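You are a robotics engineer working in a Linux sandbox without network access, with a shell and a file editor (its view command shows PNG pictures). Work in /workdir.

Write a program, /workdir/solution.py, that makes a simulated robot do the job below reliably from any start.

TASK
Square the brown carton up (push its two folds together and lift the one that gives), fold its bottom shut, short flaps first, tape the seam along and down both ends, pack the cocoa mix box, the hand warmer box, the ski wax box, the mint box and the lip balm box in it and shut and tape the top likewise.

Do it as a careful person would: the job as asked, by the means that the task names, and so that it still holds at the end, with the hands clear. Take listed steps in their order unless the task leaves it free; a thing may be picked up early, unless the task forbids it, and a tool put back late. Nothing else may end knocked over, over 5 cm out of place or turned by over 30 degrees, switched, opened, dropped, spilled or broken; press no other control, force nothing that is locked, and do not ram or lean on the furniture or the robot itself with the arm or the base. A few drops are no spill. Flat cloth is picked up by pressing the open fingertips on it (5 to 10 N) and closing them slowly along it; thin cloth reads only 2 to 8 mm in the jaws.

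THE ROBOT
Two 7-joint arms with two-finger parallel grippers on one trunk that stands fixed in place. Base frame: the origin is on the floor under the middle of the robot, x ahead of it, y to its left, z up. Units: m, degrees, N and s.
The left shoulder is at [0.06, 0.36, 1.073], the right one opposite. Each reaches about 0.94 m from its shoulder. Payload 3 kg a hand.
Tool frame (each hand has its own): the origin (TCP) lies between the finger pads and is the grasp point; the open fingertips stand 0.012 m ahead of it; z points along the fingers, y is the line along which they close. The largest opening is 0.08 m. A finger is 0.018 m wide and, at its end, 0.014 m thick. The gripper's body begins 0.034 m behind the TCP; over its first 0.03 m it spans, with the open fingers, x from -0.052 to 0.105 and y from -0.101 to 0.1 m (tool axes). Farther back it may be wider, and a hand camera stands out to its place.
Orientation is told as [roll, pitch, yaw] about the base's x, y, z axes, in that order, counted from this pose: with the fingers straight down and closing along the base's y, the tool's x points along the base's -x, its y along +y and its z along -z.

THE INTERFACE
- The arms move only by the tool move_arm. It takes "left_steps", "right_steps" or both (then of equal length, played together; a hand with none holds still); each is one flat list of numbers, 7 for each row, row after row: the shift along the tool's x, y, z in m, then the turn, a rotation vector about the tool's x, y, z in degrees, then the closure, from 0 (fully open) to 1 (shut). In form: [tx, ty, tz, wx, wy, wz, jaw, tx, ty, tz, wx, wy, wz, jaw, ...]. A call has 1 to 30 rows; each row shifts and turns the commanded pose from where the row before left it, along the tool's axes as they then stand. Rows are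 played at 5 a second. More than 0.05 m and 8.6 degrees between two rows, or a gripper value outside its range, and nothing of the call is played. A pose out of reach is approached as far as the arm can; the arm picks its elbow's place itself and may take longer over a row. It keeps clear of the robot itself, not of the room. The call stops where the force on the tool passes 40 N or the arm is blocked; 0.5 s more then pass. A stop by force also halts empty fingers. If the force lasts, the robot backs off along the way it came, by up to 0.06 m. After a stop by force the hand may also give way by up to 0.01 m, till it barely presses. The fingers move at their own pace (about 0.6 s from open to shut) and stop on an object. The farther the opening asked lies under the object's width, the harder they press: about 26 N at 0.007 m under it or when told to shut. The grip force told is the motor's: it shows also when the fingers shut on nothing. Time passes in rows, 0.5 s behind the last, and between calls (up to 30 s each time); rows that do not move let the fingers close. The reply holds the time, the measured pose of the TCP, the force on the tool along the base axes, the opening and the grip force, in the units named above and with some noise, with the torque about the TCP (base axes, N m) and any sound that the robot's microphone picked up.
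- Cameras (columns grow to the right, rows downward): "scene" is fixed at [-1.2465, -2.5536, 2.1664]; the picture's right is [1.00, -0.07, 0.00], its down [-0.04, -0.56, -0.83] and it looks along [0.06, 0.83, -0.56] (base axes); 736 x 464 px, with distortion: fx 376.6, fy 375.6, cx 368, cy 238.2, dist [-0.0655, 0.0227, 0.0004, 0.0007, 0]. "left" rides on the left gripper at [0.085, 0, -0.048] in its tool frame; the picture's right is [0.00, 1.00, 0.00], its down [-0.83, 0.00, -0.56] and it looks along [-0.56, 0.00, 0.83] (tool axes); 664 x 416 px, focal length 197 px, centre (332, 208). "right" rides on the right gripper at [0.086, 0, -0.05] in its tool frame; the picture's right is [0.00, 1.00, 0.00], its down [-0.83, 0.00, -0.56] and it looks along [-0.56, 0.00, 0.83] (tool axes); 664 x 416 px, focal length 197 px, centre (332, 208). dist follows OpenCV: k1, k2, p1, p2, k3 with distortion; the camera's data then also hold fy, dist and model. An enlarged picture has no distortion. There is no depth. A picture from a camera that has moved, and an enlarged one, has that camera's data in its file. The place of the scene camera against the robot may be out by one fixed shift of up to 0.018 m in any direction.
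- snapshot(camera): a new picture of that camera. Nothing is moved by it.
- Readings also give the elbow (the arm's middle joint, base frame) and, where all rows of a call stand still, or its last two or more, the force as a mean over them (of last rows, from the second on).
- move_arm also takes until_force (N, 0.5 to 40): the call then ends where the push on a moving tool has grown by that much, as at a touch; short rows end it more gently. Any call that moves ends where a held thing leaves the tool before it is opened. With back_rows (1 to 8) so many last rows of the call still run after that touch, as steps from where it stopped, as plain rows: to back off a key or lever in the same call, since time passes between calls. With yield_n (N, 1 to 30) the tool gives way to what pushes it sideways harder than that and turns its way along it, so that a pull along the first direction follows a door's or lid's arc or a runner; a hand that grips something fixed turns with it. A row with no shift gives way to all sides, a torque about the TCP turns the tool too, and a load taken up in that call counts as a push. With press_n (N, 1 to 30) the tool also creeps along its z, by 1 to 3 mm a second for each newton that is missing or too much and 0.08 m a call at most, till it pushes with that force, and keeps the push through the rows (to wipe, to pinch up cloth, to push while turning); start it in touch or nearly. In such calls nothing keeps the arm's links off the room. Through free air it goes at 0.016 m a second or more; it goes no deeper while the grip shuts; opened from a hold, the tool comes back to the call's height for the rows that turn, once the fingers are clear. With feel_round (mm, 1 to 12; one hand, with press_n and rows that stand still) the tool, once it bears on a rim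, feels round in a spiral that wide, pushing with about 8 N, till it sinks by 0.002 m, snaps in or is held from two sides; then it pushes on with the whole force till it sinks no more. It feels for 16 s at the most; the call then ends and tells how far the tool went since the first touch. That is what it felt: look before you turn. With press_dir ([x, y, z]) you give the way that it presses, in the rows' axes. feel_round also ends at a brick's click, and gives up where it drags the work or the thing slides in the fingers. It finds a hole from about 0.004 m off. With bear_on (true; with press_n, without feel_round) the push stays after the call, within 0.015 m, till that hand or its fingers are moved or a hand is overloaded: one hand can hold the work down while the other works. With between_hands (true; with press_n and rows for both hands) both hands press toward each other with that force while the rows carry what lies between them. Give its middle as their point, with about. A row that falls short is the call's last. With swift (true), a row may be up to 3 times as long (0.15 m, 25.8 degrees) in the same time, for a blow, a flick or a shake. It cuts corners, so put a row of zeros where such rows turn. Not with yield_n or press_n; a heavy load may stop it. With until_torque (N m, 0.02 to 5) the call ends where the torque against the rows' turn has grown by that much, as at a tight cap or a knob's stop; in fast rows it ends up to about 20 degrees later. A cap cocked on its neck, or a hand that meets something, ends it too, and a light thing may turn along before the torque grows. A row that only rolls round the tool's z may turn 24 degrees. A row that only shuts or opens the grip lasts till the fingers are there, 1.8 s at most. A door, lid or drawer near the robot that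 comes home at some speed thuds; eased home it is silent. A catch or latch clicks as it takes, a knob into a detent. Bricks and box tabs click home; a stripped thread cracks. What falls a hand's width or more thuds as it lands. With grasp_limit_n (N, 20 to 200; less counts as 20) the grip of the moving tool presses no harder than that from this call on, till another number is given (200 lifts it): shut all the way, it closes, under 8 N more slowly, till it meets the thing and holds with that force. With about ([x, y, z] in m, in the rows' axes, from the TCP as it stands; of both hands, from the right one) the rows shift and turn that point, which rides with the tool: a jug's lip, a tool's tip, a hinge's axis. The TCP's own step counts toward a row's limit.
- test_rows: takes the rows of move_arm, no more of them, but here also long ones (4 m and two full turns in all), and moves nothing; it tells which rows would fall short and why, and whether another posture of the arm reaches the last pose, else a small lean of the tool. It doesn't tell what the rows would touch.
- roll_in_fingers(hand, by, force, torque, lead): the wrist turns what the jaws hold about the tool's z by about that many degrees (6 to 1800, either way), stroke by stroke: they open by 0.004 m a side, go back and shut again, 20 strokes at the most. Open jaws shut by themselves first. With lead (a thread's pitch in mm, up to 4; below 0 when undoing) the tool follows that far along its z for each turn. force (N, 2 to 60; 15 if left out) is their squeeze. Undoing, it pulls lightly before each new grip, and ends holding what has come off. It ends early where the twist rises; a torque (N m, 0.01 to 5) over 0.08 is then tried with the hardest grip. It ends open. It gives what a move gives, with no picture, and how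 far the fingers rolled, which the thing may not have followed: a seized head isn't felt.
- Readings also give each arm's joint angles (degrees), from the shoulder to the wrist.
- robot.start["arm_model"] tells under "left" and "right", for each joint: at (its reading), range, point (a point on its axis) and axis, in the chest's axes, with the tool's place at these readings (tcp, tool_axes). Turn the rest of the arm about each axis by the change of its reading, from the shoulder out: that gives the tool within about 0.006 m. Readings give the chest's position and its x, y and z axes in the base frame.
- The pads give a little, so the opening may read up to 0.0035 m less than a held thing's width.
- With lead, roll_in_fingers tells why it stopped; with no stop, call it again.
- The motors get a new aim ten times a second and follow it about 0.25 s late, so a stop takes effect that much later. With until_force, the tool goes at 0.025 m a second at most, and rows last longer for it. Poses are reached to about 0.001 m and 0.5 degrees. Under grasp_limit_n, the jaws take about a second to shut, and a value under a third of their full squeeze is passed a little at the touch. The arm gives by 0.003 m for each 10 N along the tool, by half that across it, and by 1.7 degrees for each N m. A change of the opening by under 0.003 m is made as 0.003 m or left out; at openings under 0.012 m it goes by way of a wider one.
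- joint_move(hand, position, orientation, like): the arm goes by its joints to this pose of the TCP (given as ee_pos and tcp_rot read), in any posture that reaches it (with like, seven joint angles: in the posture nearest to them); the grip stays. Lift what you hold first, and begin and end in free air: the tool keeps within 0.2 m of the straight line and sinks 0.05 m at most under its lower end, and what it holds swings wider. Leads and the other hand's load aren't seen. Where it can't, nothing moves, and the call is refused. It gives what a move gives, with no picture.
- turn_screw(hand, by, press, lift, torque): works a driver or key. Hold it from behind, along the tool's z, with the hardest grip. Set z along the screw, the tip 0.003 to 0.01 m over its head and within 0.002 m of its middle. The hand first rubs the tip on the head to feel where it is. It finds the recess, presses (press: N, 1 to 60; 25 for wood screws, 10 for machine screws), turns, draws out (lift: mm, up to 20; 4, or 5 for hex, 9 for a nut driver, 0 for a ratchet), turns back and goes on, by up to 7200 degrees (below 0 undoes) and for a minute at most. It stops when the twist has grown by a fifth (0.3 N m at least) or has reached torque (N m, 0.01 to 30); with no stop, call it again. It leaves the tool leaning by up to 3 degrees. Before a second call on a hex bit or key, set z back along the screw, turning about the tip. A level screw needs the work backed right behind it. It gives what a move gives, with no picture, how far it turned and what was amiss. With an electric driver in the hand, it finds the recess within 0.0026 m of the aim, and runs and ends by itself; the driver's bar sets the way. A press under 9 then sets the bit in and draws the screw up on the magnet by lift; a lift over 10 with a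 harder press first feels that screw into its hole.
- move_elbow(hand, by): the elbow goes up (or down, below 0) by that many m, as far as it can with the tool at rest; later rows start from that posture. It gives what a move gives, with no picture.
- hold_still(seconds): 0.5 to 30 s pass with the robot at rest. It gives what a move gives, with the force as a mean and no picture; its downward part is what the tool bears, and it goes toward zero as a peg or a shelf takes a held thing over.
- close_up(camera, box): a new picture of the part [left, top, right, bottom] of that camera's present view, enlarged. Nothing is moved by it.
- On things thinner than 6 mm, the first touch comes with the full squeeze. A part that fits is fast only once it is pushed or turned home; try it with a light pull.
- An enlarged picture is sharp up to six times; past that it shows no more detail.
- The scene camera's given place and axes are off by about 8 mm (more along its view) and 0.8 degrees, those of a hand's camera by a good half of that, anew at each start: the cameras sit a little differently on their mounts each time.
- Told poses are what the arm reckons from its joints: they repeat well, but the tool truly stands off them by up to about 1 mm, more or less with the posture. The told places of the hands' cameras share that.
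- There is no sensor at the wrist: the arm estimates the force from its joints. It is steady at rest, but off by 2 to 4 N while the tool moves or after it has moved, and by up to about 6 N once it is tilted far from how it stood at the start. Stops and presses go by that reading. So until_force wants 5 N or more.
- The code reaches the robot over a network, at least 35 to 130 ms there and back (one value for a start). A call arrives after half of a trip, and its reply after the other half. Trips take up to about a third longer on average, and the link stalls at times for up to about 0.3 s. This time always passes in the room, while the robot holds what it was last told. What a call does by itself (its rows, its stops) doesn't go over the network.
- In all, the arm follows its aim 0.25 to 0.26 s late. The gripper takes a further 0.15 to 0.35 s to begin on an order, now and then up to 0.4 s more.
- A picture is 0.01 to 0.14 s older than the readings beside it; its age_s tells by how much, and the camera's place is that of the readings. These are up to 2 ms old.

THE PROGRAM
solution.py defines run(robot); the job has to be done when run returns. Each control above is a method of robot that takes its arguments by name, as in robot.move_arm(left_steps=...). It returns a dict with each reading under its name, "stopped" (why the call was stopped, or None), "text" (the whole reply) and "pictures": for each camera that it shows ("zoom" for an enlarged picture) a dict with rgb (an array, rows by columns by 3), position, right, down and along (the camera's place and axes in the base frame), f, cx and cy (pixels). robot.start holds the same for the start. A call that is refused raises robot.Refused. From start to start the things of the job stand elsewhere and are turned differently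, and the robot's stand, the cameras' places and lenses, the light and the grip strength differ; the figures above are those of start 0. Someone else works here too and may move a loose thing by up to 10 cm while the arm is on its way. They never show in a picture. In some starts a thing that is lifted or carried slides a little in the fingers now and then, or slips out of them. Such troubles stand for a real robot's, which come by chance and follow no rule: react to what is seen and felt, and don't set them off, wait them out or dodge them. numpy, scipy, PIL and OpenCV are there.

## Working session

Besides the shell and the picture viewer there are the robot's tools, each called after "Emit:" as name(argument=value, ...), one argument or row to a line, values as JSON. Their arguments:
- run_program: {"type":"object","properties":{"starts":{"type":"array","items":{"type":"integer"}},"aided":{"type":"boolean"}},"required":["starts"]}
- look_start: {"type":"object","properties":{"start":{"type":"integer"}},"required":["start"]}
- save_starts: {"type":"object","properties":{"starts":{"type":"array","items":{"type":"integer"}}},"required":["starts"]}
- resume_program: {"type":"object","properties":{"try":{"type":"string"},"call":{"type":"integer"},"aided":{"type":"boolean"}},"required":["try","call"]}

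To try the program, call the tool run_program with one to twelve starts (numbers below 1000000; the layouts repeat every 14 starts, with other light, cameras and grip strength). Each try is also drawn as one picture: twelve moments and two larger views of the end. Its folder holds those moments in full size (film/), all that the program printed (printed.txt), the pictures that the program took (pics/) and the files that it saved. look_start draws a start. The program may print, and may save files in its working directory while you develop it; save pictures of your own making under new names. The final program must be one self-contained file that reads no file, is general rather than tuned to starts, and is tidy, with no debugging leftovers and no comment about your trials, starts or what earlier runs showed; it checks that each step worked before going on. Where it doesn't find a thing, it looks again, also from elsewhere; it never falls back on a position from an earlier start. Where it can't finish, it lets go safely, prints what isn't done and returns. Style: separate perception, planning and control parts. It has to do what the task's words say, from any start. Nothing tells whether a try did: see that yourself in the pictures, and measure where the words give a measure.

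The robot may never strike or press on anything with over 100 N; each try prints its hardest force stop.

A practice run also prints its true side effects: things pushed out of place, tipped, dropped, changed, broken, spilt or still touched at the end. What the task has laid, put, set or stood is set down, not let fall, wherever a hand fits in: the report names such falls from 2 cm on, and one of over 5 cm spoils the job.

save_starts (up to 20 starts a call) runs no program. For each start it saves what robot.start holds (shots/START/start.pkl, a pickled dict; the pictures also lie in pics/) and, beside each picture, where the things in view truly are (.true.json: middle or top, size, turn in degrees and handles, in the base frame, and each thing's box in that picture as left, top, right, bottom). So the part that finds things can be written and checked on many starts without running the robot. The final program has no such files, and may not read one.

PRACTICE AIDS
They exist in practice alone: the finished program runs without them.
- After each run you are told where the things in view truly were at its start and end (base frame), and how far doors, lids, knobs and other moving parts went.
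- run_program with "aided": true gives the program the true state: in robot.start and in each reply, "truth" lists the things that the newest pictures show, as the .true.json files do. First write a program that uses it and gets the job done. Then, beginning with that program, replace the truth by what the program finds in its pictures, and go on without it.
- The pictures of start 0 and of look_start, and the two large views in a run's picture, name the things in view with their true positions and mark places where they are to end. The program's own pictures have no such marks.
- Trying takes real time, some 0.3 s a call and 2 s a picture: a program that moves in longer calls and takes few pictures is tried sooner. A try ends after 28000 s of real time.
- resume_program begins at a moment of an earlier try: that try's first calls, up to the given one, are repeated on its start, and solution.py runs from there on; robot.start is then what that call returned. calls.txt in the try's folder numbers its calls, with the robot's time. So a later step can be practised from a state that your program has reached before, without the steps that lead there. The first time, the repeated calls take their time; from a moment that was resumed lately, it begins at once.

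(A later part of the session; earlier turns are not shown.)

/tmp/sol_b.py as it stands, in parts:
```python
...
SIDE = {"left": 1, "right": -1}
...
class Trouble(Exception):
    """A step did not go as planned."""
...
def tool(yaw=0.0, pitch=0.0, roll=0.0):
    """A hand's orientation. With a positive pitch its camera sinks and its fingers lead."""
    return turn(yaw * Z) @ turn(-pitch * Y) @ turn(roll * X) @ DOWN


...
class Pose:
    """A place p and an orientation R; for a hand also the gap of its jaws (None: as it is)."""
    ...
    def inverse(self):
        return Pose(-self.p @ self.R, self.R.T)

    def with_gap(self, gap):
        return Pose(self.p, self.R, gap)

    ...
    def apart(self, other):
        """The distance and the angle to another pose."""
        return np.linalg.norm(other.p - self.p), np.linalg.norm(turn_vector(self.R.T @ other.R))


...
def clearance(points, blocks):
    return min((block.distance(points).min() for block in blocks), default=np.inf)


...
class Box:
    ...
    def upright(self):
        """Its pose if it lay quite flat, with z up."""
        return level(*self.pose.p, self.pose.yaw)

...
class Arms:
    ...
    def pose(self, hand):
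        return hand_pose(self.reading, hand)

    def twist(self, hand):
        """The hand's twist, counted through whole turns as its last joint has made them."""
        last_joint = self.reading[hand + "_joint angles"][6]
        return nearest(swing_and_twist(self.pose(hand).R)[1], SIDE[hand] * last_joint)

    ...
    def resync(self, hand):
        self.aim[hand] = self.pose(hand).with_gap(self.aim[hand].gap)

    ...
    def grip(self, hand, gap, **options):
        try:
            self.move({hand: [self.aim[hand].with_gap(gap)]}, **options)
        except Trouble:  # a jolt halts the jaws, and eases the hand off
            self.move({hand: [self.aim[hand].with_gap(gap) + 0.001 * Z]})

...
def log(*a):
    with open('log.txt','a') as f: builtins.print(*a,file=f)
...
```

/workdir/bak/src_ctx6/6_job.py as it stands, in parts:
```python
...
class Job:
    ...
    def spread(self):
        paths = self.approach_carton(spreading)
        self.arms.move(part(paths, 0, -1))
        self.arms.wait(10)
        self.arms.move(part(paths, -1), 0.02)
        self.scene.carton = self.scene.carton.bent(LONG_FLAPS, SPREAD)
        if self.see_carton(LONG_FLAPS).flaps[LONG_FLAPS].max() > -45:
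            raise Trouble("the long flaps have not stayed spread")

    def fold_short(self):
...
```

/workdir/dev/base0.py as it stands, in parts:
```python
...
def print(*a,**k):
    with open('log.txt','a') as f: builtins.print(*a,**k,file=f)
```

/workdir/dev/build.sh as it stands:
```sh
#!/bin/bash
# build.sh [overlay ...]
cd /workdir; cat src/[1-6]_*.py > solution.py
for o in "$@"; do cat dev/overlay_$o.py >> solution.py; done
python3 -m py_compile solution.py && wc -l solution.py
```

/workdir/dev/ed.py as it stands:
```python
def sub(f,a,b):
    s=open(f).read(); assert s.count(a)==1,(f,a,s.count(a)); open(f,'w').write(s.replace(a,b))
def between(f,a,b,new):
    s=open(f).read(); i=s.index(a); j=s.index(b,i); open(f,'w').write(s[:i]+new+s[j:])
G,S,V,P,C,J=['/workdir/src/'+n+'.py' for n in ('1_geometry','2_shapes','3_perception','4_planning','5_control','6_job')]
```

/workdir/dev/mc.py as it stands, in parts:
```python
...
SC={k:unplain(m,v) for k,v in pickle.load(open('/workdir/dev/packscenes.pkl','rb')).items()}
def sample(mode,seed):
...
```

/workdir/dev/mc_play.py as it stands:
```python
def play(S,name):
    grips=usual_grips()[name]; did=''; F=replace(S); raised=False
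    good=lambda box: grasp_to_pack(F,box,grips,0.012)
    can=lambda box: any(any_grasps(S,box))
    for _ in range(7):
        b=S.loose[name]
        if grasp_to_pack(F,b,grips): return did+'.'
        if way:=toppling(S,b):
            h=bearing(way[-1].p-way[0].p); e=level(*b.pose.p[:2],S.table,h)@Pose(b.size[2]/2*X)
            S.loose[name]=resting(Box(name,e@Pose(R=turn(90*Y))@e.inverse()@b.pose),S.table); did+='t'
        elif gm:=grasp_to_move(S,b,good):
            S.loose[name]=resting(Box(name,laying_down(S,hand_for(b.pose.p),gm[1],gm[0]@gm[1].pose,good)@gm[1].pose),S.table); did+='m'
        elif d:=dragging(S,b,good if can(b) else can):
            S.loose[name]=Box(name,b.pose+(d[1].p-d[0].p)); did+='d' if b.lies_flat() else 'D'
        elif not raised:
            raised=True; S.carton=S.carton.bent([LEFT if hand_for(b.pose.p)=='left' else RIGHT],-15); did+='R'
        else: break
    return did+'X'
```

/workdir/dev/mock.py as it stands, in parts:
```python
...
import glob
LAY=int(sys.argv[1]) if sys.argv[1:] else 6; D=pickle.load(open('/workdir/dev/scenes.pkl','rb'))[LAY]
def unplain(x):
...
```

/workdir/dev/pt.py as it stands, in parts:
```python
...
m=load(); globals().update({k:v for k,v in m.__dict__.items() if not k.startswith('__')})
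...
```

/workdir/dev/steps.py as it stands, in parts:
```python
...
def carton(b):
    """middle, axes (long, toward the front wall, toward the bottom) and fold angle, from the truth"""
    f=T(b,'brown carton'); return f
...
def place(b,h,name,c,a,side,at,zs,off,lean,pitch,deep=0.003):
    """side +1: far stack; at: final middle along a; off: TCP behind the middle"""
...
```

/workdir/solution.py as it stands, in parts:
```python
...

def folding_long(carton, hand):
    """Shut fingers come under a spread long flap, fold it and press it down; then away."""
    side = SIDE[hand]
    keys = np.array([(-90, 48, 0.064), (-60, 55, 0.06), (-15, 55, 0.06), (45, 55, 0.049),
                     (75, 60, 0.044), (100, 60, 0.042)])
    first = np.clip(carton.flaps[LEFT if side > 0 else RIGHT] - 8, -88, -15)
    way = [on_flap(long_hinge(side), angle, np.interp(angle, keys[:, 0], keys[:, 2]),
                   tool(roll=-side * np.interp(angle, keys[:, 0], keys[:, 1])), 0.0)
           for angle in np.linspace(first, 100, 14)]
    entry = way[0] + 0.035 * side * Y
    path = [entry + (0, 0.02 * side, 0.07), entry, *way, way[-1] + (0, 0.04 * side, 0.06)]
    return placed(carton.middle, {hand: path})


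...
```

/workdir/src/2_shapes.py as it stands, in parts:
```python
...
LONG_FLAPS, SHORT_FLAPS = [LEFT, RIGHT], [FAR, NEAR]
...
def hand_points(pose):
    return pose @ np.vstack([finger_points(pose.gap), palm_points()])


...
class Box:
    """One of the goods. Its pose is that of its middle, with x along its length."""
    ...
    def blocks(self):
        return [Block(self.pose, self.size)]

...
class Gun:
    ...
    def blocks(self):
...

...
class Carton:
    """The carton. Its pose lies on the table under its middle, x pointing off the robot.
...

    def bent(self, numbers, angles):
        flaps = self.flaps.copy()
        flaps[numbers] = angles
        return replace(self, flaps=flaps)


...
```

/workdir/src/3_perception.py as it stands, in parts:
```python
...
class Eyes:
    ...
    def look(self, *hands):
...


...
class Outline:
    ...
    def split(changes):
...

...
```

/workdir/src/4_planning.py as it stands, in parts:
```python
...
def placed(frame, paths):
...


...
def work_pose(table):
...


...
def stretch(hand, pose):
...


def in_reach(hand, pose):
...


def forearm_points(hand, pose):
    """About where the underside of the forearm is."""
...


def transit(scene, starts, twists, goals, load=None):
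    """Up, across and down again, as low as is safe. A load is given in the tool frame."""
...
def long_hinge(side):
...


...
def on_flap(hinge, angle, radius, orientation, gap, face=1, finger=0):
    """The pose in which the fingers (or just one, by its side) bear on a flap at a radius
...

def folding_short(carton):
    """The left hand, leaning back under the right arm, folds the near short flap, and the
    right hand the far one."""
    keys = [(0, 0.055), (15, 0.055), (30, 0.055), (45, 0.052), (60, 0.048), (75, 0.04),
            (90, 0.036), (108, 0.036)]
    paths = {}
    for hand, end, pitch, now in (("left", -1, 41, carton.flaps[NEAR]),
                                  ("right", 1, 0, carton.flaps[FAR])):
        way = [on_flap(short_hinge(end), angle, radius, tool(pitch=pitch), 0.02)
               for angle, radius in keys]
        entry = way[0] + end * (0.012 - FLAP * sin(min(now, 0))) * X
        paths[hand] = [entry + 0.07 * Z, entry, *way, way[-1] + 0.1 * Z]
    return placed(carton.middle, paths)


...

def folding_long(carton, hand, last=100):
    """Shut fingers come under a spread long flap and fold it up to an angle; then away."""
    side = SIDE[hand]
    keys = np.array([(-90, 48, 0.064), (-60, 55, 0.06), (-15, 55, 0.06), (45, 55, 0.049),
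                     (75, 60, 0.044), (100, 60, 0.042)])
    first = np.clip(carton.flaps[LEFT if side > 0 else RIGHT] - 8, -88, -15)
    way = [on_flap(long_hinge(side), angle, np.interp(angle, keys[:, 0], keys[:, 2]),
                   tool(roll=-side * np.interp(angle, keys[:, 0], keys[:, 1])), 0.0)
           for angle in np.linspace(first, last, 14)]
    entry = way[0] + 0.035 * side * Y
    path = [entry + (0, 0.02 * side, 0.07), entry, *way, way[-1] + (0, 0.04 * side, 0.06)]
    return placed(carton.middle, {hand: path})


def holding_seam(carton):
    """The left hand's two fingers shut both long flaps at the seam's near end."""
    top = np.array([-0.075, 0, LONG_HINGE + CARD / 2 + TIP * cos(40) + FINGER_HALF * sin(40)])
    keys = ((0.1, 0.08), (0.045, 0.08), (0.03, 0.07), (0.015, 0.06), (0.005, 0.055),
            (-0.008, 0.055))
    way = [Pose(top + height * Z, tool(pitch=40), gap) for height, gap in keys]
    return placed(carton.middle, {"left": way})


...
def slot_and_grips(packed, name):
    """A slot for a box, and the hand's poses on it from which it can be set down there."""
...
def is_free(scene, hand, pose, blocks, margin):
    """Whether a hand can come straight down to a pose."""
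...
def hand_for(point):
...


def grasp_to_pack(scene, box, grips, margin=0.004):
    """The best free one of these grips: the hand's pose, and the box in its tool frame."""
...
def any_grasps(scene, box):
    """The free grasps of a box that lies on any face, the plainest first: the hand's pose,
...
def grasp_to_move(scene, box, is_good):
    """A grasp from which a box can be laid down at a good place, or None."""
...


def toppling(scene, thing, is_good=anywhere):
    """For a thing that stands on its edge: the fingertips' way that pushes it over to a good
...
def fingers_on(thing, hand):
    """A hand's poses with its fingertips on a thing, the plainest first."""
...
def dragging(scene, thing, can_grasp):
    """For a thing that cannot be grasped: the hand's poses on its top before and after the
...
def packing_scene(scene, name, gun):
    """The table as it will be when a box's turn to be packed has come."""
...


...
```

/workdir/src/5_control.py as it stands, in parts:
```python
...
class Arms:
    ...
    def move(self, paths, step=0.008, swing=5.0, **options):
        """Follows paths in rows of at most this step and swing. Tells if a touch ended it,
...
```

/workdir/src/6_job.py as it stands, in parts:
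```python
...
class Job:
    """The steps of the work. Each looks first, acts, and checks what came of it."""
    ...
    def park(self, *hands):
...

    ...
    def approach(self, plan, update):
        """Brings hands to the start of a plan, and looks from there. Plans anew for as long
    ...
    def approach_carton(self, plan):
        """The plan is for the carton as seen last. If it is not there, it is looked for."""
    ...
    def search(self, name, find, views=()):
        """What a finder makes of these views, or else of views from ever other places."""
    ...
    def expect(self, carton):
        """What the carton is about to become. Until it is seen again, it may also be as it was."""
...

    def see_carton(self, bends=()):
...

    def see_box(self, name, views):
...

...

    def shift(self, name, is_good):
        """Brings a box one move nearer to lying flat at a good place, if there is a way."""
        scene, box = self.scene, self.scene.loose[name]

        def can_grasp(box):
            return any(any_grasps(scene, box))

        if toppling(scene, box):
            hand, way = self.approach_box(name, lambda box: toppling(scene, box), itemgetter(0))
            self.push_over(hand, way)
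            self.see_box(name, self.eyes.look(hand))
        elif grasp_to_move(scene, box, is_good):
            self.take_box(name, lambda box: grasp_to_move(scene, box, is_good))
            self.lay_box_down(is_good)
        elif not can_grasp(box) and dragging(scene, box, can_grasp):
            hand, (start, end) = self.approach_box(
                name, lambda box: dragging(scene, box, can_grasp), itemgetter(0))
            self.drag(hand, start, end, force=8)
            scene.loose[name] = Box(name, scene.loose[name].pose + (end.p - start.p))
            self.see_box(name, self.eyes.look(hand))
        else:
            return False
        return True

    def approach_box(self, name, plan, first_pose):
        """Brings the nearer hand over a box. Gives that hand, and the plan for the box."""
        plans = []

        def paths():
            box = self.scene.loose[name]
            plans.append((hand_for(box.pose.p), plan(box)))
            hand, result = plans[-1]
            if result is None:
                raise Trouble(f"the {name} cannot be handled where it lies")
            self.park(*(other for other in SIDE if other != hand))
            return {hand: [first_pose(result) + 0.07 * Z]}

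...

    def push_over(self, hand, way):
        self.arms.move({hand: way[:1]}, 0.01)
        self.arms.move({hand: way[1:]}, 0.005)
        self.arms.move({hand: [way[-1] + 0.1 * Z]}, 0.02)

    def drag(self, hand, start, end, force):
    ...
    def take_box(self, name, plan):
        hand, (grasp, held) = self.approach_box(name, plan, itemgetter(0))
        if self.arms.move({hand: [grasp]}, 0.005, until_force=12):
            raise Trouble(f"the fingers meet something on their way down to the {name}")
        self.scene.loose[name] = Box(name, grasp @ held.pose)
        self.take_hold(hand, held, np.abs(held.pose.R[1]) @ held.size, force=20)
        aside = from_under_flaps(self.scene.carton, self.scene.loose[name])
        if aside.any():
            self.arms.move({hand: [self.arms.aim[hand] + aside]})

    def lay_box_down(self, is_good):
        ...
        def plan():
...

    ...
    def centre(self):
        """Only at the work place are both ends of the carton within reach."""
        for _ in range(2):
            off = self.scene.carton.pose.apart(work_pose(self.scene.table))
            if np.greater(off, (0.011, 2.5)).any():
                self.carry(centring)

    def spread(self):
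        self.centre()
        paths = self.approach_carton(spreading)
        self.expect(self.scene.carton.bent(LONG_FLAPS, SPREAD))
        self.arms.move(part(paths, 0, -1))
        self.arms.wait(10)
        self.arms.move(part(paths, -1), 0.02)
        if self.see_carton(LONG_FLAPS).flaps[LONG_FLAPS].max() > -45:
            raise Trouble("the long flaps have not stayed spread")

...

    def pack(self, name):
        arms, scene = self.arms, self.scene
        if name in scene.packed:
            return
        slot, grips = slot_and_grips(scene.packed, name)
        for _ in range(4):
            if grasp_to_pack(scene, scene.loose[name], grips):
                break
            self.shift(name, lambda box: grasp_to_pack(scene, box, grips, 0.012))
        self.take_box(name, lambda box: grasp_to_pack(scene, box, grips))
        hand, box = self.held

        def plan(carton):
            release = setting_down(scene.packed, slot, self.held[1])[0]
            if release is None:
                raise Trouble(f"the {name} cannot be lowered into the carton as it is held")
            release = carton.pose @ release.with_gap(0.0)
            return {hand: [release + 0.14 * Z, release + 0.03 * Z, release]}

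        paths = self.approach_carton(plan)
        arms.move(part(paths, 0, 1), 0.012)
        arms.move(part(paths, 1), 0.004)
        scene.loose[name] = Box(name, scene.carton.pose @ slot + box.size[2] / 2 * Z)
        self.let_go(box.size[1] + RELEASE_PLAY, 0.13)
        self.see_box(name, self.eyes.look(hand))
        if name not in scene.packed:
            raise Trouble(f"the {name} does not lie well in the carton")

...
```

```bash
cd /workdir; grep -h "see box.*MOVED" runs/0[4-8]*/log.txt | awk '{for(i=1;i<=NF;i++) if($i=="MOVED" && $(i+1)>0.03) print}' | grep -oE "(cocoa|hand|ski|mint|lip)[a-z ]*\[[-0-9,]*\].*MOVED [0-9.]* [0-9]*" | python3 -c "
import sys,re
L=[]
for l in sys.stdin:
    p=list(map(int,re.search(r'\[(.*?)\]',l).group(1).split(','))); L.append((p[0],p[1],l[:4],l.split('MOVED')[1].strip()))
print(len(L)); print(sorted(set(L))[-25:])
"; cd dev; cat > t1.py <<'EOF'
from mc import *
print([(k,[(n[:3],int(b.pose.p[0]*1000)) for n,b in S.loose.items() if b.pose.p[0]>0.78]) for k,S in SC.items()])
for seed in (174,249,256,262,381,498,515,634):
    S,name=sample('moved',seed); b=S.loose[name]; bl=S.blocks(without=[name]); P=[p for p in fingers_on(b,'right') if all(in_reach('right',p+u*Z) for u in (0,0.12))]
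    def cl(p,things): 
        c=np.vstack([hand_points(p),forearm_points('right',p)]); return min(clearance(c+u*Z,things.blocks()) for u in (0,0.05,0.1))
    print(seed,b.pose.p.round(3),'grasps',len(list(any_grasps(S,b))),'reach',len(P),'free',sum(bool(is_free(S,'right',p,bl,0.008)) for p in P),[round(max([cl(p,t) for p in P],default=-1),3) for t in (S.carton,S.gun,S.leaflet)])
EOF
python3 t1.py
```

```text
68
[(820, -356, 'lip ', '0.202 91'), (821, -268, 'lip ', '0.032 2'), (833, -460, 'lip ', '0.100 95'), (835, -429, 'lip ', '0.948 94'), (837, -308, 'lip ', '0.861 40'), (842, -400, 'hand', '0.064 102'), (846, -280, 'lip ', '0.038 33'), (847, -286, 'mint', '0.078 1'), (848, 202, 'ski ', '0.065 4'), (859, 236, 'coco', '0.048 13'), (866, -369, 'lip ', '0.054 28'), (866, -366, 'lip ', '0.103 93'), (867, 311, 'coco', '0.052 0'), (869, -274, 'lip ', '0.106 1'), (890, -330, 'lip ', '0.102 93'), (894, 491, 'lip ', '0.852 94'), (903, 548, 'lip ', '0.853 97'), (904, -296, 'mint', '0.099 128'), (905, -445, 'lip ', '0.090 92'), (906, 550, 'lip ', '0.860 38'), (921, -173, 'lip ', '0.056 1'), (922, 512, 'lip ', '0.875 160'), (929, 527, 'lip ', '0.931 131'), (947, -520, 'lip ', '0.206 47'), (990, -220, 'hand', '0.463 18')]
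[(0, [('coc', 781), ('lip', 815)]), (1, [('coc', 847)]), (2, [('coc', 815), ('han', 799)]), (3, [('coc', 815), ('han', 858)]), (4, [('coc', 815), ('lip', 859)]), (5, [('coc', 815), ('lip', 858)]), (6, [('coc', 862), ('min', 815)]), (7, [('coc', 811), ('lip', 815)]), (8, []), (9, [('coc', 815), ('ski', 790), ('lip', 838)]), (10, [('coc', 812), ('lip', 850)]), (11, [('coc', 815), ('lip', 854)]), (12, [('coc', 815), ('lip', 815)]), (13, [('coc', 867), ('lip', 881)])]
174 [ 0.938 -0.419  0.75 ] grasps 0 reach 11 free 0 [np.float64(0.091), np.float64(0.002), np.float64(0.051)]
249 [ 0.93  -0.349  0.751] grasps 0 reach 14 free 0 [np.float64(0.057), np.float64(-0.001), np.float64(0.142)]
256 [ 0.914 -0.253  0.752] grasps 0 reach 24 free 0 [np.float64(0.012), np.float64(0.045), np.float64(0.048)]
262 [ 0.905 -0.385  0.75 ] grasps 0 reach 33 free 1 [np.float64(0.11), np.float64(0.033), np.float64(0.099)]
381 [ 0.925 -0.4    0.75 ] grasps 0 reach 18 free 0 [np.float64(0.072), np.float64(-0.002), np.float64(0.09)]
498 [ 0.91  -0.25   0.752] grasps 0 reach 26 free 0 [np.float64(0.008), np.float64(0.049), np.float64(0.052)]
515 [ 0.896 -0.312  0.75 ] grasps 0 reach 40 free 1 [np.float64(0.041), np.float64(0.023), np.float64(0.132)]
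634 [ 0.919 -0.43   0.75 ] grasps 0 reach 22 free 0 [np.float64(0.102), np.float64(0.019), np.float64(0.065)]
```

```bash
cd /workdir; grep -n "def dragging" -A32 src/4_planning.py; cd dev; cat > t1.py <<'EOF'
from mc import *
f=m.is_free
m.is_free=lambda s,h,p,b,mg: f(s,h,p,b,0.0 if mg==0.008 else mg)
for seed in (174,249,256,262,381,498,515,634):
    S,name=sample('moved',seed); print(seed,play(S,name))
EOF
python3 t1.py
```

```text
645:def dragging(scene, thing, can_grasp):
646-    """For a thing that cannot be grasped: the hand's poses on its top before and after the
647-    shortest shift that takes it well out to where it can be; or None."""
648-    hand, blocks = hand_for(thing.bulk().pose.p), scene.blocks(without=[thing.name])
649-    points, near_end = skin(thing), thing.bulk().corners()[:, 0].min()
650-    starts = [pose for pose in fingers_on(thing, hand) if is_free(scene, hand, pose, blocks, 0.008)]
651-    if not starts or (isinstance(thing, Gun) and not thing.lies_flat()):
652-        return None
653-
654-    def is_clear(shift):
655-        """The gun may shove those boxes aside that cannot get to the table's edge by it."""
656-        way = np.vstack([points + share * shift for share in np.linspace(0, 1, 8)])
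657-        obstacles = [box for box in scene.loose.values() if isinstance(thing, Box)
658-                     or box.pose.p[0] + shift[0] < WORK_AREA[0][0] + 0.02]
659-        return all(clearance(way, other.blocks())
660-                   > min(clearance(points, other.blocks()) - 0.001, 0.006)
661-                   for other in (scene.carton, scene.leaflet, *obstacles)
662-                   if other and other.name != thing.name)
663-
664-    distances = (0.03, 0.045, 0.06, 0.09, 0.12, 0.15, 0.2, 0.25)
665-    for distance, heading in product(distances, range(0, 360, 10)):
666-        shift = distance * turn(heading * Z) @ X
667-        if near_end + shift[0] < WORK_AREA[0][0] or not is_clear(shift):
668-            continue
669-        if all(can_grasp(replace(thing, pose=thing.pose + share * shift)) for share in (0.8, 1)):
670-            for pose in starts:
671-                if all(is_free(scene, hand, pose + k * shift, blocks, 0.008) for k in (0.5, 1)):
672-                    return pose, pose + shift
673-    return None
674-
675-
676-def packing_scene(scene, name, gun):
677-    """The table as it will be when a box's turn to be packed has come."""
174 RX
249 RX
256 dm.
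262 d.
381 RX
498 dm.
515 dm.
634 dm.
```

```bash
cd /workdir; cat > /tmp/e.py <<'EOF'
import sys; sys.path.insert(0,'/workdir/dev')
from ed import *
sub(P,'''def dragging(scene, thing, can_grasp):
    """For a thing that cannot be grasped: the hand's poses on its top before and after the
    shortest shift that takes it well out to where it can be; or None."""''','''def dragging(scene, thing, is_good, margin=0.008):
    """The hand's poses on a thing's top before and after the shortest shift that takes it well
    out to a good place; or None."""''')
sub(P,'''    starts = [pose for pose in fingers_on(thing, hand) if is_free(scene, hand, pose, blocks, 0.008)]
''','''    starts = [pose for pose in fingers_on(thing, hand)
              if is_free(scene, hand, pose, blocks, margin)]
''')
sub(P,"if all(can_grasp(replace(thing,","if all(is_good(replace(thing,")
sub(P,'''pose + k * shift, blocks, 0.008) for k in (0.5, 1)):
                    return pose, pose + shift
    return None
''','''pose + k * shift, blocks, margin) for k in (0.5, 1)):
                    return pose, pose + shift
    return None


def drawing_out(scene, box, is_good):
    """The drag that brings a box to where it can be grasped, or from there on to a good place."""
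    def can_grasp(dragged):
        return any(any_grasps(scene, dragged))

    goal = is_good if can_grasp(box) else can_grasp
    return dragging(scene, box, goal) or dragging(scene, box, goal, margin=0)
''')
between(J,"    def shift(self","    def push_over",'''    def shift(self, name, is_good):
        """Brings a box one move nearer to lying flat at a good place, if there is a way."""
        scene, box = self.scene, self.scene.loose[name]
        if toppling(scene, box):
            hand, way = self.approach_box(name, lambda box: toppling(scene, box))
            self.push_over(hand, way)
            self.see_box(name, self.eyes.look(hand))
        elif grasp_to_move(scene, box, is_good):
            self.take_box(name, lambda box: grasp_to_move(scene, box, is_good))
            self.lay_box_down(is_good)
        elif drawing_out(scene, box, is_good):
            hand, way = self.approach_box(name, lambda box: drawing_out(scene, box, is_good))
            self.drag(hand, *way, force=8)
            scene.loose[name] = Box(name, scene.loose[name].pose + (way[1].p - way[0].p))
            self.see_box(name, self.eyes.look(hand))
        else:
            return False
        return True

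    def approach_box(self, name, plan):
        """Brings the nearer hand over the first pose of the plan for a box. Gives both."""
        plans = []

        def paths():
            box = self.scene.loose[name]
            plans.append((hand_for(box.pose.p), plan(box)))
            hand, result = plans[-1]
            if result is None:
                raise Trouble(f"the {name} cannot be handled where it lies")
            self.park(*(other for other in SIDE if other != hand))
            return {hand: [result[0] + 0.07 * Z]}

        self.approach(paths, lambda views: self.see_box(name, views))
        return plans[-1]

''')
sub(J,"self.approach_box(name, plan, itemgetter(0))","self.approach_box(name, plan)")
between(J,"    def pack(self, name):","        self.take_box(name, lambda box: grasp_to_pack(scene, box, grips))",'''    def ready_box(self, name, grips):
        """A box that has fallen or was moved is brought to lie so that it can be packed."""
        scene = self.scene

        def is_good(box, margin=0.012):
            then = scene if scene.carton.is_spread() else packing_scene(scene, name, scene.gun)
            return grasp_to_pack(then, box, grips, margin)

        for _ in range(7):
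            if is_good(scene.loose[name], 0.004):
                break
            if not self.shift(name, is_good):
                if not scene.carton.is_spread():
                    raise Trouble(f"the {name} cannot be handled where it lies")
                self.raise_flaps()
        if not scene.carton.is_spread():
            self.spread()

    def raise_flaps(self):
        """The spread flaps are folded so far that they stay upright, to get at what is under them."""
        paths = self.approach_carton(raising)
        self.expect(self.scene.carton.bent(LONG_FLAPS, -15))
        self.arms.move(paths)
        self.see_carton(LONG_FLAPS)

    def pack(self, name):
        arms, scene = self.arms, self.scene
        if name in scene.packed:
            return
        slot, grips = slot_and_grips(scene.packed, name)
        self.ready_box(name, grips)
''')
sub(J,"if self.see_carton(LONG_FLAPS).flaps[LONG_FLAPS].max() > -45:","if not self.see_carton(LONG_FLAPS).is_spread():")
sub(S,'''    def bent(self, numbers''','''    def is_spread(self):
        return self.flaps[LONG_FLAPS].max() < -45

    def bent(self, numbers''')
sub(P,'''def holding_seam(carton):''','''def raising(carton):
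    """Both long flaps are folded halfway, from where they spring back to about upright."""
    return {hand: folding_long(carton, hand, 45)[hand] for hand in SIDE}


def holding_seam(carton):''')
EOF
python3 /tmp/e.py; grep -n itemgetter src/*.py; cat dev/overlay_exp.py; cat dev/drop.sh; cat dev/sum.sh dev/f.sh; cat src/5_control.py
```

```text
src/1_geometry.py:12:from operator import itemgetter
src/3_perception.py:342:    return max(options, key=itemgetter(0))[1]

def exp_far(s):
    arms=s.arms; c0=s.scene.carton
    keys=to_far_wall(); s.guide(keys[:1],0.03); s.see_held(s.eyes.look('left'))
    for yaw,slope,mode in ((-3.2,106,'plain'),(-3.2,114,'plain'),(-3.2,106,'ramp'),(-3.2,106,'dab'),(0,106,'dab'),(-3.2,102,'plain'),(-8,106,'plain'),(-8,114,'plain'),(0,106,'plain'),(-3.2,114,'dab'),(-3.2,106,'plain'),(-3.2,114,'ramp')):
        piv=c0.middle@Pose(SEAM_END*X); s.scene.carton=replace(c0,pose=piv@level(yaw=yaw)@piv.inverse()@c0.pose)
        log('PROBE',yaw,slope,mode); arms.heard=[]
        try:
            s.guide([(keys[1][0],-TAPE_DOWN,slope),(keys[-1][0],-TAPE_DOWN,slope)],0.012)
            along=keys[-1][0]-s.press_roller(-X,5.5,0.018)-0.003
            if mode=='dab':
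                for h in (-0.04,-0.028,-0.016): s.guide([(along+0.007,h,slope),(along-0.003,h+0.003,slope),(along+0.007,h+0.006,slope),(along-0.003,h+0.009,slope)],0.012)
            else:
                s.guide([(along,up-TAPE_DOWN,slope) for up in (0,0.006)],0.003)
                s.guide([(along-(0.009 if mode=='ramp' else 0.002),-0.004,slope)],0.005)
            s.guide([(keys[1][0],-0.004,slope),(keys[0][0],0.08,90)],0.012)
            s.guide([keys[0]],0.02)
        except Trouble as t: log('TROUBLE',t)
    raise SystemExit
Job.tape_far_wall=exp_far
#!/bin/bash
for d in /workdir/runs/$1*; do echo $d; sed -n '/== put the tape gun back/,$p' $d/log.txt | grep "PROBE\|TROUBLE\|Error\|see gun.*\(MOVED\)\|gun.*NOTF" | sed 's/ q\[[^]]*\]//g' | sed "s/'name': 'red tape gun', //; s/'size.*'yaw/'yaw/; s/'box.*//; s/'foot_top.*//; s/ [bflr][BT]-*[0-9]*//g; s/ l wall[0-9]*//; s/PROBE //; s/'//g; s/tape gun//; s/^result True.*/result True/; s/   see gun//; s/{centre: //" | cut -c1-${2:-100} | uniq | grep -v "MOVED 0.0[0-4]" | awk '/NOTF/{n++; if(n>2) next} {print}' | head -${3:-30}; done
#!/bin/bash
# digest of runs: sum.sh 061
for d in /workdir/runs/$1_*/; do echo "## $d"; grep "TROUBLE\|OFF\|NOTFOUND\|MOVED\|out of reach\|^END\|stopped in\|thud\|Error" $d/log.txt | grep -v "as much as was asked" | grep -v "see \(held\|gun\).*tape gun.* ag0.[7-9][0-9] \(moved[^ ]* \)\?OFF" | grep -v "see box \[11, 12\]" | grep -v "see carton.*lying.*MOVED 0.0[01]. [0-3] *$" | sed 's/approached as far as the arm can//; s/(1 is at the shoulder)//' | cut -c1-${2:-210} | head -${3:-16}; done
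#!/bin/bash
sed 's/ [bflr][BT]-*[0-9]*//g; s/ q\[[^]]*\]//g; s/ stops so far: [0-9]*, the hardest at [0-9]* N//; s/ l wall[0-9]*//; s/ *\[6[0-9]*,[-0-9]*,[78][0-9]*\][-0-9]*\/[0-9]*//' | cut -c1-${1:-150}
# ======================================================================================
# Control
# ======================================================================================

class Arms:
    """Plays paths of hand poses on the robot and keeps its latest readings."""

    MAX_ROWS = 30
    PLAIN_POSTURE = [0, 0, 0, 120, 0, 60, 0]

    def __init__(self, robot):
        self.robot = robot
        self.reading = dict(robot.start)
        self.aim = {hand: self.pose(hand) for hand in SIDE}  # the commanded poses
        self.heard = []  # the latest sounds
        self.missed = []  # the poses that an arm has failed to reach

    def pose(self, hand):
        return hand_pose(self.reading, hand)

    def twist(self, hand):
        """The hand's twist, counted through whole turns as its last joint has made them."""
        last_joint = self.reading[hand + "_joint angles"][6]
        return nearest(swing_and_twist(self.pose(hand).R)[1], SIDE[hand] * last_joint)

    def force(self, hand):
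        return np.array(self.reading[hand + "_force"])

    def resync(self, hand):
        self.aim[hand] = self.pose(hand).with_gap(self.aim[hand].gap)

    def note(self, reply):
        self.reading.update(reply)
        for line in reply["text"].splitlines():
            self.heard += line.partition("heard:")[2].replace(",", " ").split()
        return reply

    def sounds_of(self, action):
        self.heard = []
        action()
        return list(self.heard)

    def wait(self, seconds):
        self.note(self.robot.hold_still(seconds=seconds))

    def is_wound_up(self, hand):
        """Whether the upper arm has drifted far round, which costs it reach and room."""
        return np.abs(self.reading[hand + "_joint angles"])[[0, 2]].max() > 40

    def is_overstretched(self, hand):
        """Whether the elbow has gone past straight, from where rows cannot bend it again."""
        return self.reading[hand + "_joint angles"][3] < 30

    def unwind(self, hand):
        """Goes back to the plain posture, with the hand about where it is."""
        with suppress(self.robot.Refused):
            self.note(self.robot.joint_move(
                hand=hand, position=self.reading[hand + "_ee_pos"],
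                orientation=self.reading[hand + "_tcp_rot"], like=self.PLAIN_POSTURE))
            self.resync(hand)

    def move(self, paths, step=0.008, swing=5.0, **options):
        """Follows paths in rows of at most this step and swing. Tells if a touch ended it,
        where until_force asks for one; any other stop is a Trouble."""
        rows, aims = self._rows(paths, step, swing)
        for first in range(0, len(aims), self.MAX_ROWS):
            last = min(first + self.MAX_ROWS, len(aims))
            steps = {hand + "_steps": np.ravel(rows[hand][first:last]).tolist() for hand in paths}
            try:
                reply = self.note(self.robot.move_arm(**steps, **options))
            except self.robot.Refused as refusal:
                raise Trouble(f"a move was refused ({refusal})") from refusal
            self.aim.update(aims[last - 1])
            short = [hand for hand in paths if f"{hand} hand out of reach" in reply["text"]]
            missed = [hand for hand in short if self.pose(hand).apart(self.aim[hand])[0] > 0.012]
            self.missed += [self.aim[hand] for hand in missed]
            for hand in SIDE if reply["stopped"] else paths if "press_n" in options else short:
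                self.resync(hand)  # a stop eases both hands off
            if reply["stopped"]:
                if "as much as was asked" in reply["stopped"]:
                    return True
                raise Trouble(reply["stopped"])
            if missed:
                raise Trouble(f"the {missed[0]} arm cannot reach a pose")
        return False

    def grip(self, hand, gap, **options):
        try:
            self.move({hand: [self.aim[hand].with_gap(gap)]}, **options)
        except Trouble:  # a jolt halts the jaws, and eases the hand off
            self.move({hand: [self.aim[hand].with_gap(gap) + 0.001 * Z]})

    def press(self, hand, direction, force, most, sound, step=0.002):
        """Feels forward, from at least two steps off, until the hand pushes with a force, a
        sound is heard, the jaws give or it has gone as far as it may. Gives how far it went."""
        start, pushes, heard, gap = self.aim[hand], [], len(self.heard), self.pose(hand).gap
        for gone in np.arange(step, most + step / 2, step):
            self.move({hand: [start + gone * direction] * 4})  # still rows give a mean force
            pushes.append(-self.force(hand) @ direction)
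            if (pushes[-1] - np.mean(pushes[:2]) > force or sound in self.heard[heard:]
                    or self.pose(hand).gap > gap + 0.0006):
                break
        return gone

    def _rows(self, paths, step, swing):
        """The rows for move_arm by hand, and the commanded poses after each row."""
        rows, aims = {hand: [] for hand in paths}, []
        now = {hand: self.aim[hand] for hand in paths}
        for leg in zip(*paths.values()):
            starts, goals = now, dict(zip(paths, leg))
            count = max(np.divide(starts[hand].apart(goal), (step, swing)).max()
                        for hand, goal in goals.items())
            count = max(int(np.ceil(count - 1e-6)), 1)
            for share in np.arange(1, count + 1) / count:
                after = {hand: starts[hand].toward(goal, share) for hand, goal in goals.items()}
                for hand, pose in after.items():
                    change = now[hand].inverse() @ pose
                    rows[hand].append([*change.p, *turn_vector(change.R), 1 - pose.gap / FULL_GAP])
                aims.append(after)
                now = after
        return rows, aims
```

```bash
cd /workdir; cat > /tmp/e.py <<'EOF'
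import sys; sys.path.insert(0,'/workdir/dev')
from ed import *
between(J,"    def ready_box(self","        self.take_box(name, lambda box: grasp_to_pack(scene, box, grips))",'''    def pack(self, name):
        if name not in self.scene.packed:
            self.ready_box(name)
        if not self.scene.carton.is_spread():
            self.spread()
        if name not in self.scene.packed:
            self.put_in(name)

    def ready_box(self, name):
        """A box that has fallen or was moved is brought to lie so that it can be packed."""
        scene, grips = self.scene, slot_and_grips(self.scene.packed, name)[1]

        def is_good(box, margin=0.012):
            then = scene if scene.carton.is_spread() else packing_scene(scene, name, scene.gun)
            return grasp_to_pack(then, box, grips, margin)

        for _ in range(7):
            if name in scene.packed or is_good(scene.loose[name], 0.004):
                return
            if not self.shift(name, is_good):
                if not scene.carton.is_spread():
                    break
                self.raise_flaps()
        raise Trouble(f"the {name} cannot be handled where it lies")

    def raise_flaps(self):
        paths = self.approach_carton(raising)
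        self.expect(self.scene.carton.bent(LONG_FLAPS, -15))
        self.arms.move(paths)
        self.see_carton(LONG_FLAPS)

    def put_in(self, name):
        arms, scene = self.arms, self.scene
        slot, grips = slot_and_grips(scene.packed, name)
''')
sub(J,'''            off = self.scene.carton.pose.apart(work_pose(self.scene.table))
            if np.greater(off, (0.011, 2.5)).any():
''','''            carton = self.scene.carton
            off = carton.pose.apart(work_pose(self.scene.table))
            if np.greater(off, (0.011, 2.5)).any() and carton.flaps[LONG_FLAPS].min() > -45:
''')
sub(J,'''"""Only at the work place are both ends of the carton within reach."""''','''"""Only at the work place are both ends of the carton within reach. It cannot be
        gripped under a spread flap."""''')
EOF
python3 /tmp/e.py; cat > dev/overlay_exp.py <<'EOF'

def exp(s,name):
    s.raise_flaps(); s.spread(); s.put_in(name); s.raise_flaps(); s.spread()
    raise SystemExit
Job.pack=exp
EOF
dev/build.sh log check exp; python3 dev/resume.py 87_1055
```

```text
2625 solution.py
{0: 'find the things', 16: 'make room for the carton', 53: 'square the carton up', 69: 'stand the carton bottom up', 83: 'spread the long bottom flaps', 94: 'fold the short bottom flaps', 105: 'fold the long bottom flaps', 122: 'tape the bottom', 193: 'put the tape gun back from the bottom', 199: 'tip the carton on its end', 215: 'stand the carton upright', 229: 'spread the long top flaps', 240: 'pack the cocoa mix box', 257: 'pack the cocoa mix box', 298: 'pack the cocoa mix box', 315: 'pack the hand warmer box', 330: 'pack the ski wax box', 346: 'pack the mint box', 362: 'pack the lip balm box', 381: 'fold the short top flaps', 397: 'fold the long top flaps', 413: 'tape the top', 482: 'put the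 tape gun back from the top'}
```

```bash
cd /workdir; python3 dev/resume.py 87_1054; python3 dev/resume.py 87_1055 298
```

```text
{0: 'find the things', 16: 'make room for the carton', 44: 'square the carton up', 59: 'stand the carton bottom up', 77: 'spread the long bottom flaps', 88: 'fold the short bottom flaps', 99: 'fold the long bottom flaps', 116: 'tape the bottom', 172: 'put the tape gun back from the bottom', 178: 'tip the carton on its end', 194: 'stand the carton upright', 208: 'spread the long top flaps', 219: 'pack the cocoa mix box', 236: 'pack the cocoa mix box', 251: 'pack the hand warmer box', 269: 'pack the ski wax box', 285: 'pack the mint box', 301: 'pack the lip balm box', 317: 'pack the lip balm box', 332: 'fold the short top flaps', 346: 'fold the long top flaps', 362: 'tape the top', 418: 'put the tape gun back from the top'}
/workdir/runs/087_start1055/ 298 pack the cocoa mix box
```

Emit:
resume_program(
  try="087_start1055",
  call=298,
  aided=true,
)

```text
start 1055: the program ran to its end; ended at 802 s after 85 calls; force stops 0; side effects: cocoa mix box was let fall 3 cm into its place; picture: runs/090_start1055/film.png
truly, at the start (base frame, m): brown carton middle [0.722, -0.046, 0.742], turned -89.0 degrees; cocoa mix box middle [0.803, 0.141, 0.758], turned 126.0 degrees; brown carton inside top [0.678, -0.047, 0.818], turned -89.0 degrees; hand warmer box middle [0.748, 0.326, 0.758], turned 120.0 degrees; ski wax box middle [0.673, 0.176, 0.754], turned -122.0 degrees; mint box middle [0.762, -0.386, 0.752], turned -169.0 degrees; lip balm box middle [0.857, -0.359, 0.751], turned 71.0 degrees; brown carton left bottom flap middle [0.637, -0.013, 0.748], turned to 0.0 degrees (shut 90.0, open 0.0); brown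 carton back bottom flap middle [0.637, -0.198, 0.751], turned to 0.0 degrees (shut 90.0, open 0.0); brown carton left wall middle [0.722, -0.011, 0.748], turned to 2.0 degrees (shut 90.0, open 0.0); brown carton front bottom flap middle [0.634, -0.048, 0.742], turned to 0.0 degrees (shut 90.0, open 0.0); brown carton left top flap middle [0.807, -0.01, 0.748], turned to 0.0 degrees (shut 90.0, open 0.0); brown carton back wall middle [0.725, -0.196, 0.751], turned to 178.0 degrees (shut 90.0, open 0.0); brown carton front top flap middle [0.811, -0.045, 0.742], turned to 0.0 degrees (shut 90.0, open 0.0)
truly, at the end (base frame, m): brown carton middle [0.68, 0.012, 0.792], turned -16.0 degrees; cocoa mix box middle [0.684, -0.085, 0.765], turned 11.0 degrees; brown carton inside top [0.659, -0.061, 0.748], turned -16.0 degrees; hand warmer box middle [0.748, 0.326, 0.758], turned 120.0 degrees; ski wax box middle [0.673, 0.176, 0.754], turned -122.0 degrees; mint box middle [0.69, -0.403, 0.752], turned 121.0 degrees; lip balm box middle [0.857, -0.359, 0.751], turned 71.0 degrees; brown carton back top flap middle [0.627, -0.171, 0.853], turned to -75.1 degrees (shut 90.0, open 0.0); brown carton front top flap middle [0.69, 0.048, 0.853], turned to -74.3 degrees (shut 90.0, open 0.0); brown carton left top flap middle [0.551, -0.031, 0.877], turned to 0.1 degrees (shut 90.0, open 0.0); brown carton back wall middle [0.638, -0.135, 0.792], turned to 90.0 degrees (shut 90.0, open 0.0); brown carton right top flap middle [0.766, -0.092, 0.877], turned to 0.0 degrees (shut 90.0, open 0.0); brown carton left wall middle [0.551, -0.031, 0.792], turned to 90.0 degrees (shut 90.0, open 0.0); brown carton back bottom flap middle [0.648, -0.099, 0.742], turned to 90.0 degrees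 (shut 90.0, open 0.0); brown carton left bottom flap middle [0.588, -0.041, 0.745], turned to 89.7 degrees (shut 90.0, open 0.0); brown carton right wall middle [0.766, -0.092, 0.792], turned to 90.0 degrees (shut 90.0, open 0.0)
truly, parts that move: brown carton left bottom flap turns from 90 (shut) to 0 (open) degrees: 0 at the start, 0 to 89.9 on the way, 89.7 at the end; brown carton back bottom flap turns from 90 (shut) to 0 (open) degrees: 0 at the start, 0 to 90.2 on the way, 90 at the end; brown carton left wall turns from 90 (shut) to 0 (open) degrees: 2 at the start, 2 to 90 on the way, 90 at the end; brown carton front bottom flap turns from 90 (shut) to 0 (open) degrees: 0 at the start, 0 to 90.2 on the way, 90 at the end; brown carton left top flap turns from 90 (shut) to 0 (open) degrees: 0 at the start, 0 to 0.1 on the way, 0.1 at the end; brown carton back wall turns from 90 (shut) to 0 (open) degrees: 178 at the start, 90 to 178 on the way, 90 at the end; brown carton front top flap turns from 90 (shut) to 0 (open) degrees: 0 at the start, -123.7 to 7.2 on the way, -74.3 at the end; brown carton back top flap turns from 90 (shut) to 0 (open) degrees: -74.7 at the start, -124.9 to 7.5 on the way, -75.1 at the end
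```

```bash
cd /workdir; sed 's/ q\[[^]]*\]//g' runs/090_start1055/log.txt | grep -A1 "raise_flaps\|spread" | cut -c1-170 | head -50
```

```text
  303 t643.4 exp>raise_flaps l[667,-13,903]F[1,3,-2]w0.0 r[547,-215,904]F[-2,-2,-3]w0.0 bT-22 fT-21 [645,-48,803]-31/90
  304 t648.4 exp>raise_flaps l[656,-32,946]F[0,1,0]w0.0 r[558,-195,948]F[-2,-1,-3]w0.0 bT7 fT7 [643,-48,792]-30/90
  305 t651.4 search>travel l[560,65,1090]F[-1,0,0]w80.1 r[515,-272,1090]F[0,1,0]w80.1 bT7 fT7 [643,-48,792]-30/90
--
  340 t709.5 exp>spread l[704,102,856]F[-3,1,7]w79.5 r[614,-220,855]F[-1,-2,5]w79.5 bT-92 fT-91 [681,14,792]-15/90
  341 t710.9 exp>spread l[703,98,837]F[-1,2,7]w79.5 r[615,-216,837]F[-3,-2,5]w79.5 bT-122 fT-120 [681,14,792]-15/90
  342 t721.4 spread>wait  bT-122 fT-122 [681,14,792]-15/90
  343 t723.2 exp>spread l[701,95,954]F[0,-2,0]w79.8 r[614,-214,953]F[-1,1,-2]w80.1 bT-72 fT-73 [681,13,792]-15/90
  344 t725.2 search>travel l[612,118,1091]F[-1,0,0]w79.8 r[568,-220,1090]F[-3,0,0]w80.1 bT-72 fT-73 [681,13,792]-15/90
--
  368 t767.6 exp>raise_flaps l[690,55,902]F[-1,1,-1]w0.0 r[627,-173,902]F[-2,-2,-3]w0.0 bT-16 fT-28 [674,13,803]-15/91
  369 t772.6 exp>raise_flaps l[683,33,948]F[-1,0,0]w0.0 r[633,-152,947]F[-2,2,-4]w0.0 bT8 fT7 [680,12,792]-16/90
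  370 t775.3 search>travel l[612,118,1091]F[-1,-2,0]w79.8 r[567,-220,1089]F[-1,0,-1]w80.1 bT8 fT7 [680,12,792]-16/90
--
  377 t786.0 exp>spread l[704,100,855]F[-1,3,7]w79.2 r[613,-219,855]F[-2,-1,5]w79.8 bT-92 fT-92 [680,13,792]-16/90
  378 t787.3 exp>spread l[702,95,836]F[0,3,6]w79.2 r[614,-214,837]F[-1,-2,3]w79.8 bT-123 fT-123 [680,13,792]-16/90
  379 t797.9 spread>wait  bT-125 fT-124 [680,13,792]-16/90
  380 t799.6 exp>spread l[700,93,953]F[-2,-1,1]w79.8 r[613,-213,954]F[-1,0,0]w80.1 bT-75 fT-74 [680,12,792]-16/90
  381 t801.7 search>travel l[610,117,1090]F[-2,-1,0]w79.8 r[566,-220,1090]F[-1,1,-1]w80.1 bT-75 fT-74 [680,12,792]-16/90
```

```bash
cd /workdir; sed -i 's/self.expect(self.scene.carton.bent(LONG_FLAPS, -15))/self.expect(self.scene.carton.bent(LONG_FLAPS, 5))/' src/6_job.py; cd dev; sed -i "s/S.carton=S.carton.bent(\[LEFT if hand_for(b.pose.p)=='left' else RIGHT\],-15); did+='R'/c=min(clearance(hand_points(p),S.blocks(without=['carton'])) for P in raising(S.carton).values() for p in P); c<0.004 and print('  near',round(c,3),name,b.pose.p[2].round(3)); S.carton=S.carton.bent(LONG_FLAPS,5); did+='R'/" mc_play.py; cat > t1.py <<'EOF'
from mc import *
c=Carton(Pose(),'standing').bent([4,5,6,7],90).bent(LONG_FLAPS,-74)
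for p in raising(c)['left'][:6]:
    h=hand_points(p); print(h[h[:,2].argmin()].round(3))
EOF
python3 t1.py; cat > overlay_exp.py <<'EOF'

import random
_travel=Job.travel; DROPPED={}
def drop_travel(s,goals,step=0.036):
    st=[x.name for x in traceback.extract_stack()]
    if s.held and 'put_in' in st and s.held[0] in goals and s.held[1].name not in DROPPED:
        h,b=s.held; s.arms.resync(h); DROPPED[b.name]=1
        path=transit(s.scene,s.arms.aim,{h:s.arms.twist(h)},goals,b)[h]; ys=[abs((s.scene.carton.pose.inverse()@p.p)[1]) for p in path]
        want=random.uniform(0.13,0.25); k=max(int(np.argmin(np.abs(np.array(ys)-want))),1)
        log('PROBE drop',b.name,round(ys[k],3))
        s.arms.move({h:[p.with_gap(0.075) if k<=i<k+4 else p for i,p in enumerate(path)]+[path[-1]]},step,8); s.arms.grip(h,0.0)
        raise Trouble('test drop')
    return _travel(s,goals,step)
Job.travel=drop_travel
_st=Job.steps
Job.steps=lambda s:_st(s)[:-4]
_att=Job.attempt
def att(s,what,step):
    ok=_att(s,what,step)
    if what.startswith('pack'): log('PROBE result',what,ok)
    return ok or what.startswith('pack')
Job.attempt=att
EOF
cd ..; dev/build.sh log check;  python3 dev/mock.py 6 2>&1 | grep -E "Not done|mock done|Error"; dev/build.sh log check exp
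```

```text
[0.02  0.301 0.094]
[0.02  0.281 0.024]
[0.02  0.246 0.024]
[0.02  0.242 0.046]
[0.02  0.236 0.058]
[0.02  0.231 0.069]
2620 solution.py
mock done 6 drag:rig take:lip take:min {'take_box': 9, 'take_hold': 9}
2642 solution.py
```

```bash
cd /workdir; cat > /tmp/e.py <<'EOF'
import sys; sys.path.insert(0,'/workdir/dev')
from ed import *
sub(P,'''def folding_long(carton, hand, last=100):
    """Shut fingers come under a spread long flap and fold it up to an angle; then away."""''','''def folding_long(carton, hand):
    """Shut fingers come under a spread long flap, fold it and press it down; then away."""''')
sub(P,"np.linspace(first, last, 14)","np.linspace(first, 100, 14)")
between(P,"def raising(","def holding_seam(","")
sub(P,"def folding_short(carton):",'''def raising(carton):
    """To get at what lies under the spread flaps, the fingers fold them halfway from below.
    They spring back from there to about upright."""
    paths = {}
    for (hand, side), now in zip(SIDE.items(), carton.flaps[LONG_FLAPS]):
        way = [on_flap(long_hinge(side), angle, 0.055, tool(90 * side, -70), 0.06)
               for angle in np.linspace(now - 10, 45, 12)]
        entry = way[0] + 0.04 * side * Y
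        paths[hand] = [entry + 0.07 * Z, entry, *way, way[-1] + (0, 0.08 * side, 0.03)]
    return placed(carton.middle, paths)


def folding_short(carton):''')
EOF
python3 /tmp/e.py; cd dev; cat > t1.py <<'EOF'
from mc import *
c=Carton(Pose(),'standing').bent([4,5,6,7],90).bent(LONG_FLAPS,-74)
for p in raising(c)['left']:
    h=hand_points(p); print(p.p.round(3),h[h[:,2].argmin()].round(3),h[:,1].min().round(3))
c=replace(c,pose=work_pose(0.74)); print([[ (bool(in_reach(h,p)),round(stretch(h,p),2)) for p in P[::4]] for h,P in raising(c).items()])
EOF
python3 t1.py; cd ..; dev/build.sh log check exp
```

```text
[0.    0.185 0.166] [0.016 0.248 0.13 ] 0.171
[0.    0.185 0.096] [0.016 0.248 0.06 ] 0.171
[0.    0.145 0.096] [0.016 0.208 0.06 ] 0.131
[0.    0.145 0.112] [0.016 0.208 0.076] 0.13
[0.    0.142 0.125] [0.016 0.205 0.089] 0.127
[0.    0.137 0.135] [0.016 0.2   0.1  ] 0.122
[0.    0.129 0.145] [0.016 0.192 0.11 ] 0.115
[0.    0.12  0.153] [0.016 0.183 0.118] 0.105
[0.    0.108 0.159] [0.016 0.171 0.123] 0.094
[0.    0.096 0.162] [0.016 0.159 0.126] 0.081
[0.    0.083 0.162] [0.016 0.146 0.126] 0.068
[0.    0.07  0.159] [0.016 0.133 0.123] 0.056
[0.    0.062 0.155] [0.016 0.125 0.12 ] 0.047
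[0.    0.054 0.15 ] [0.016 0.117 0.114] 0.039
[0.    0.134 0.18 ] [0.016 0.197 0.144] 0.119
[[(True, np.float64(0.62)), (True, np.float64(0.62)), (True, np.float64(0.61)), (True, np.float64(0.61))], [(True, np.float64(0.43)), (True, np.float64(0.45)), (True, np.float64(0.45)), (True, np.float64(0.47))]]
2649 solution.py
```

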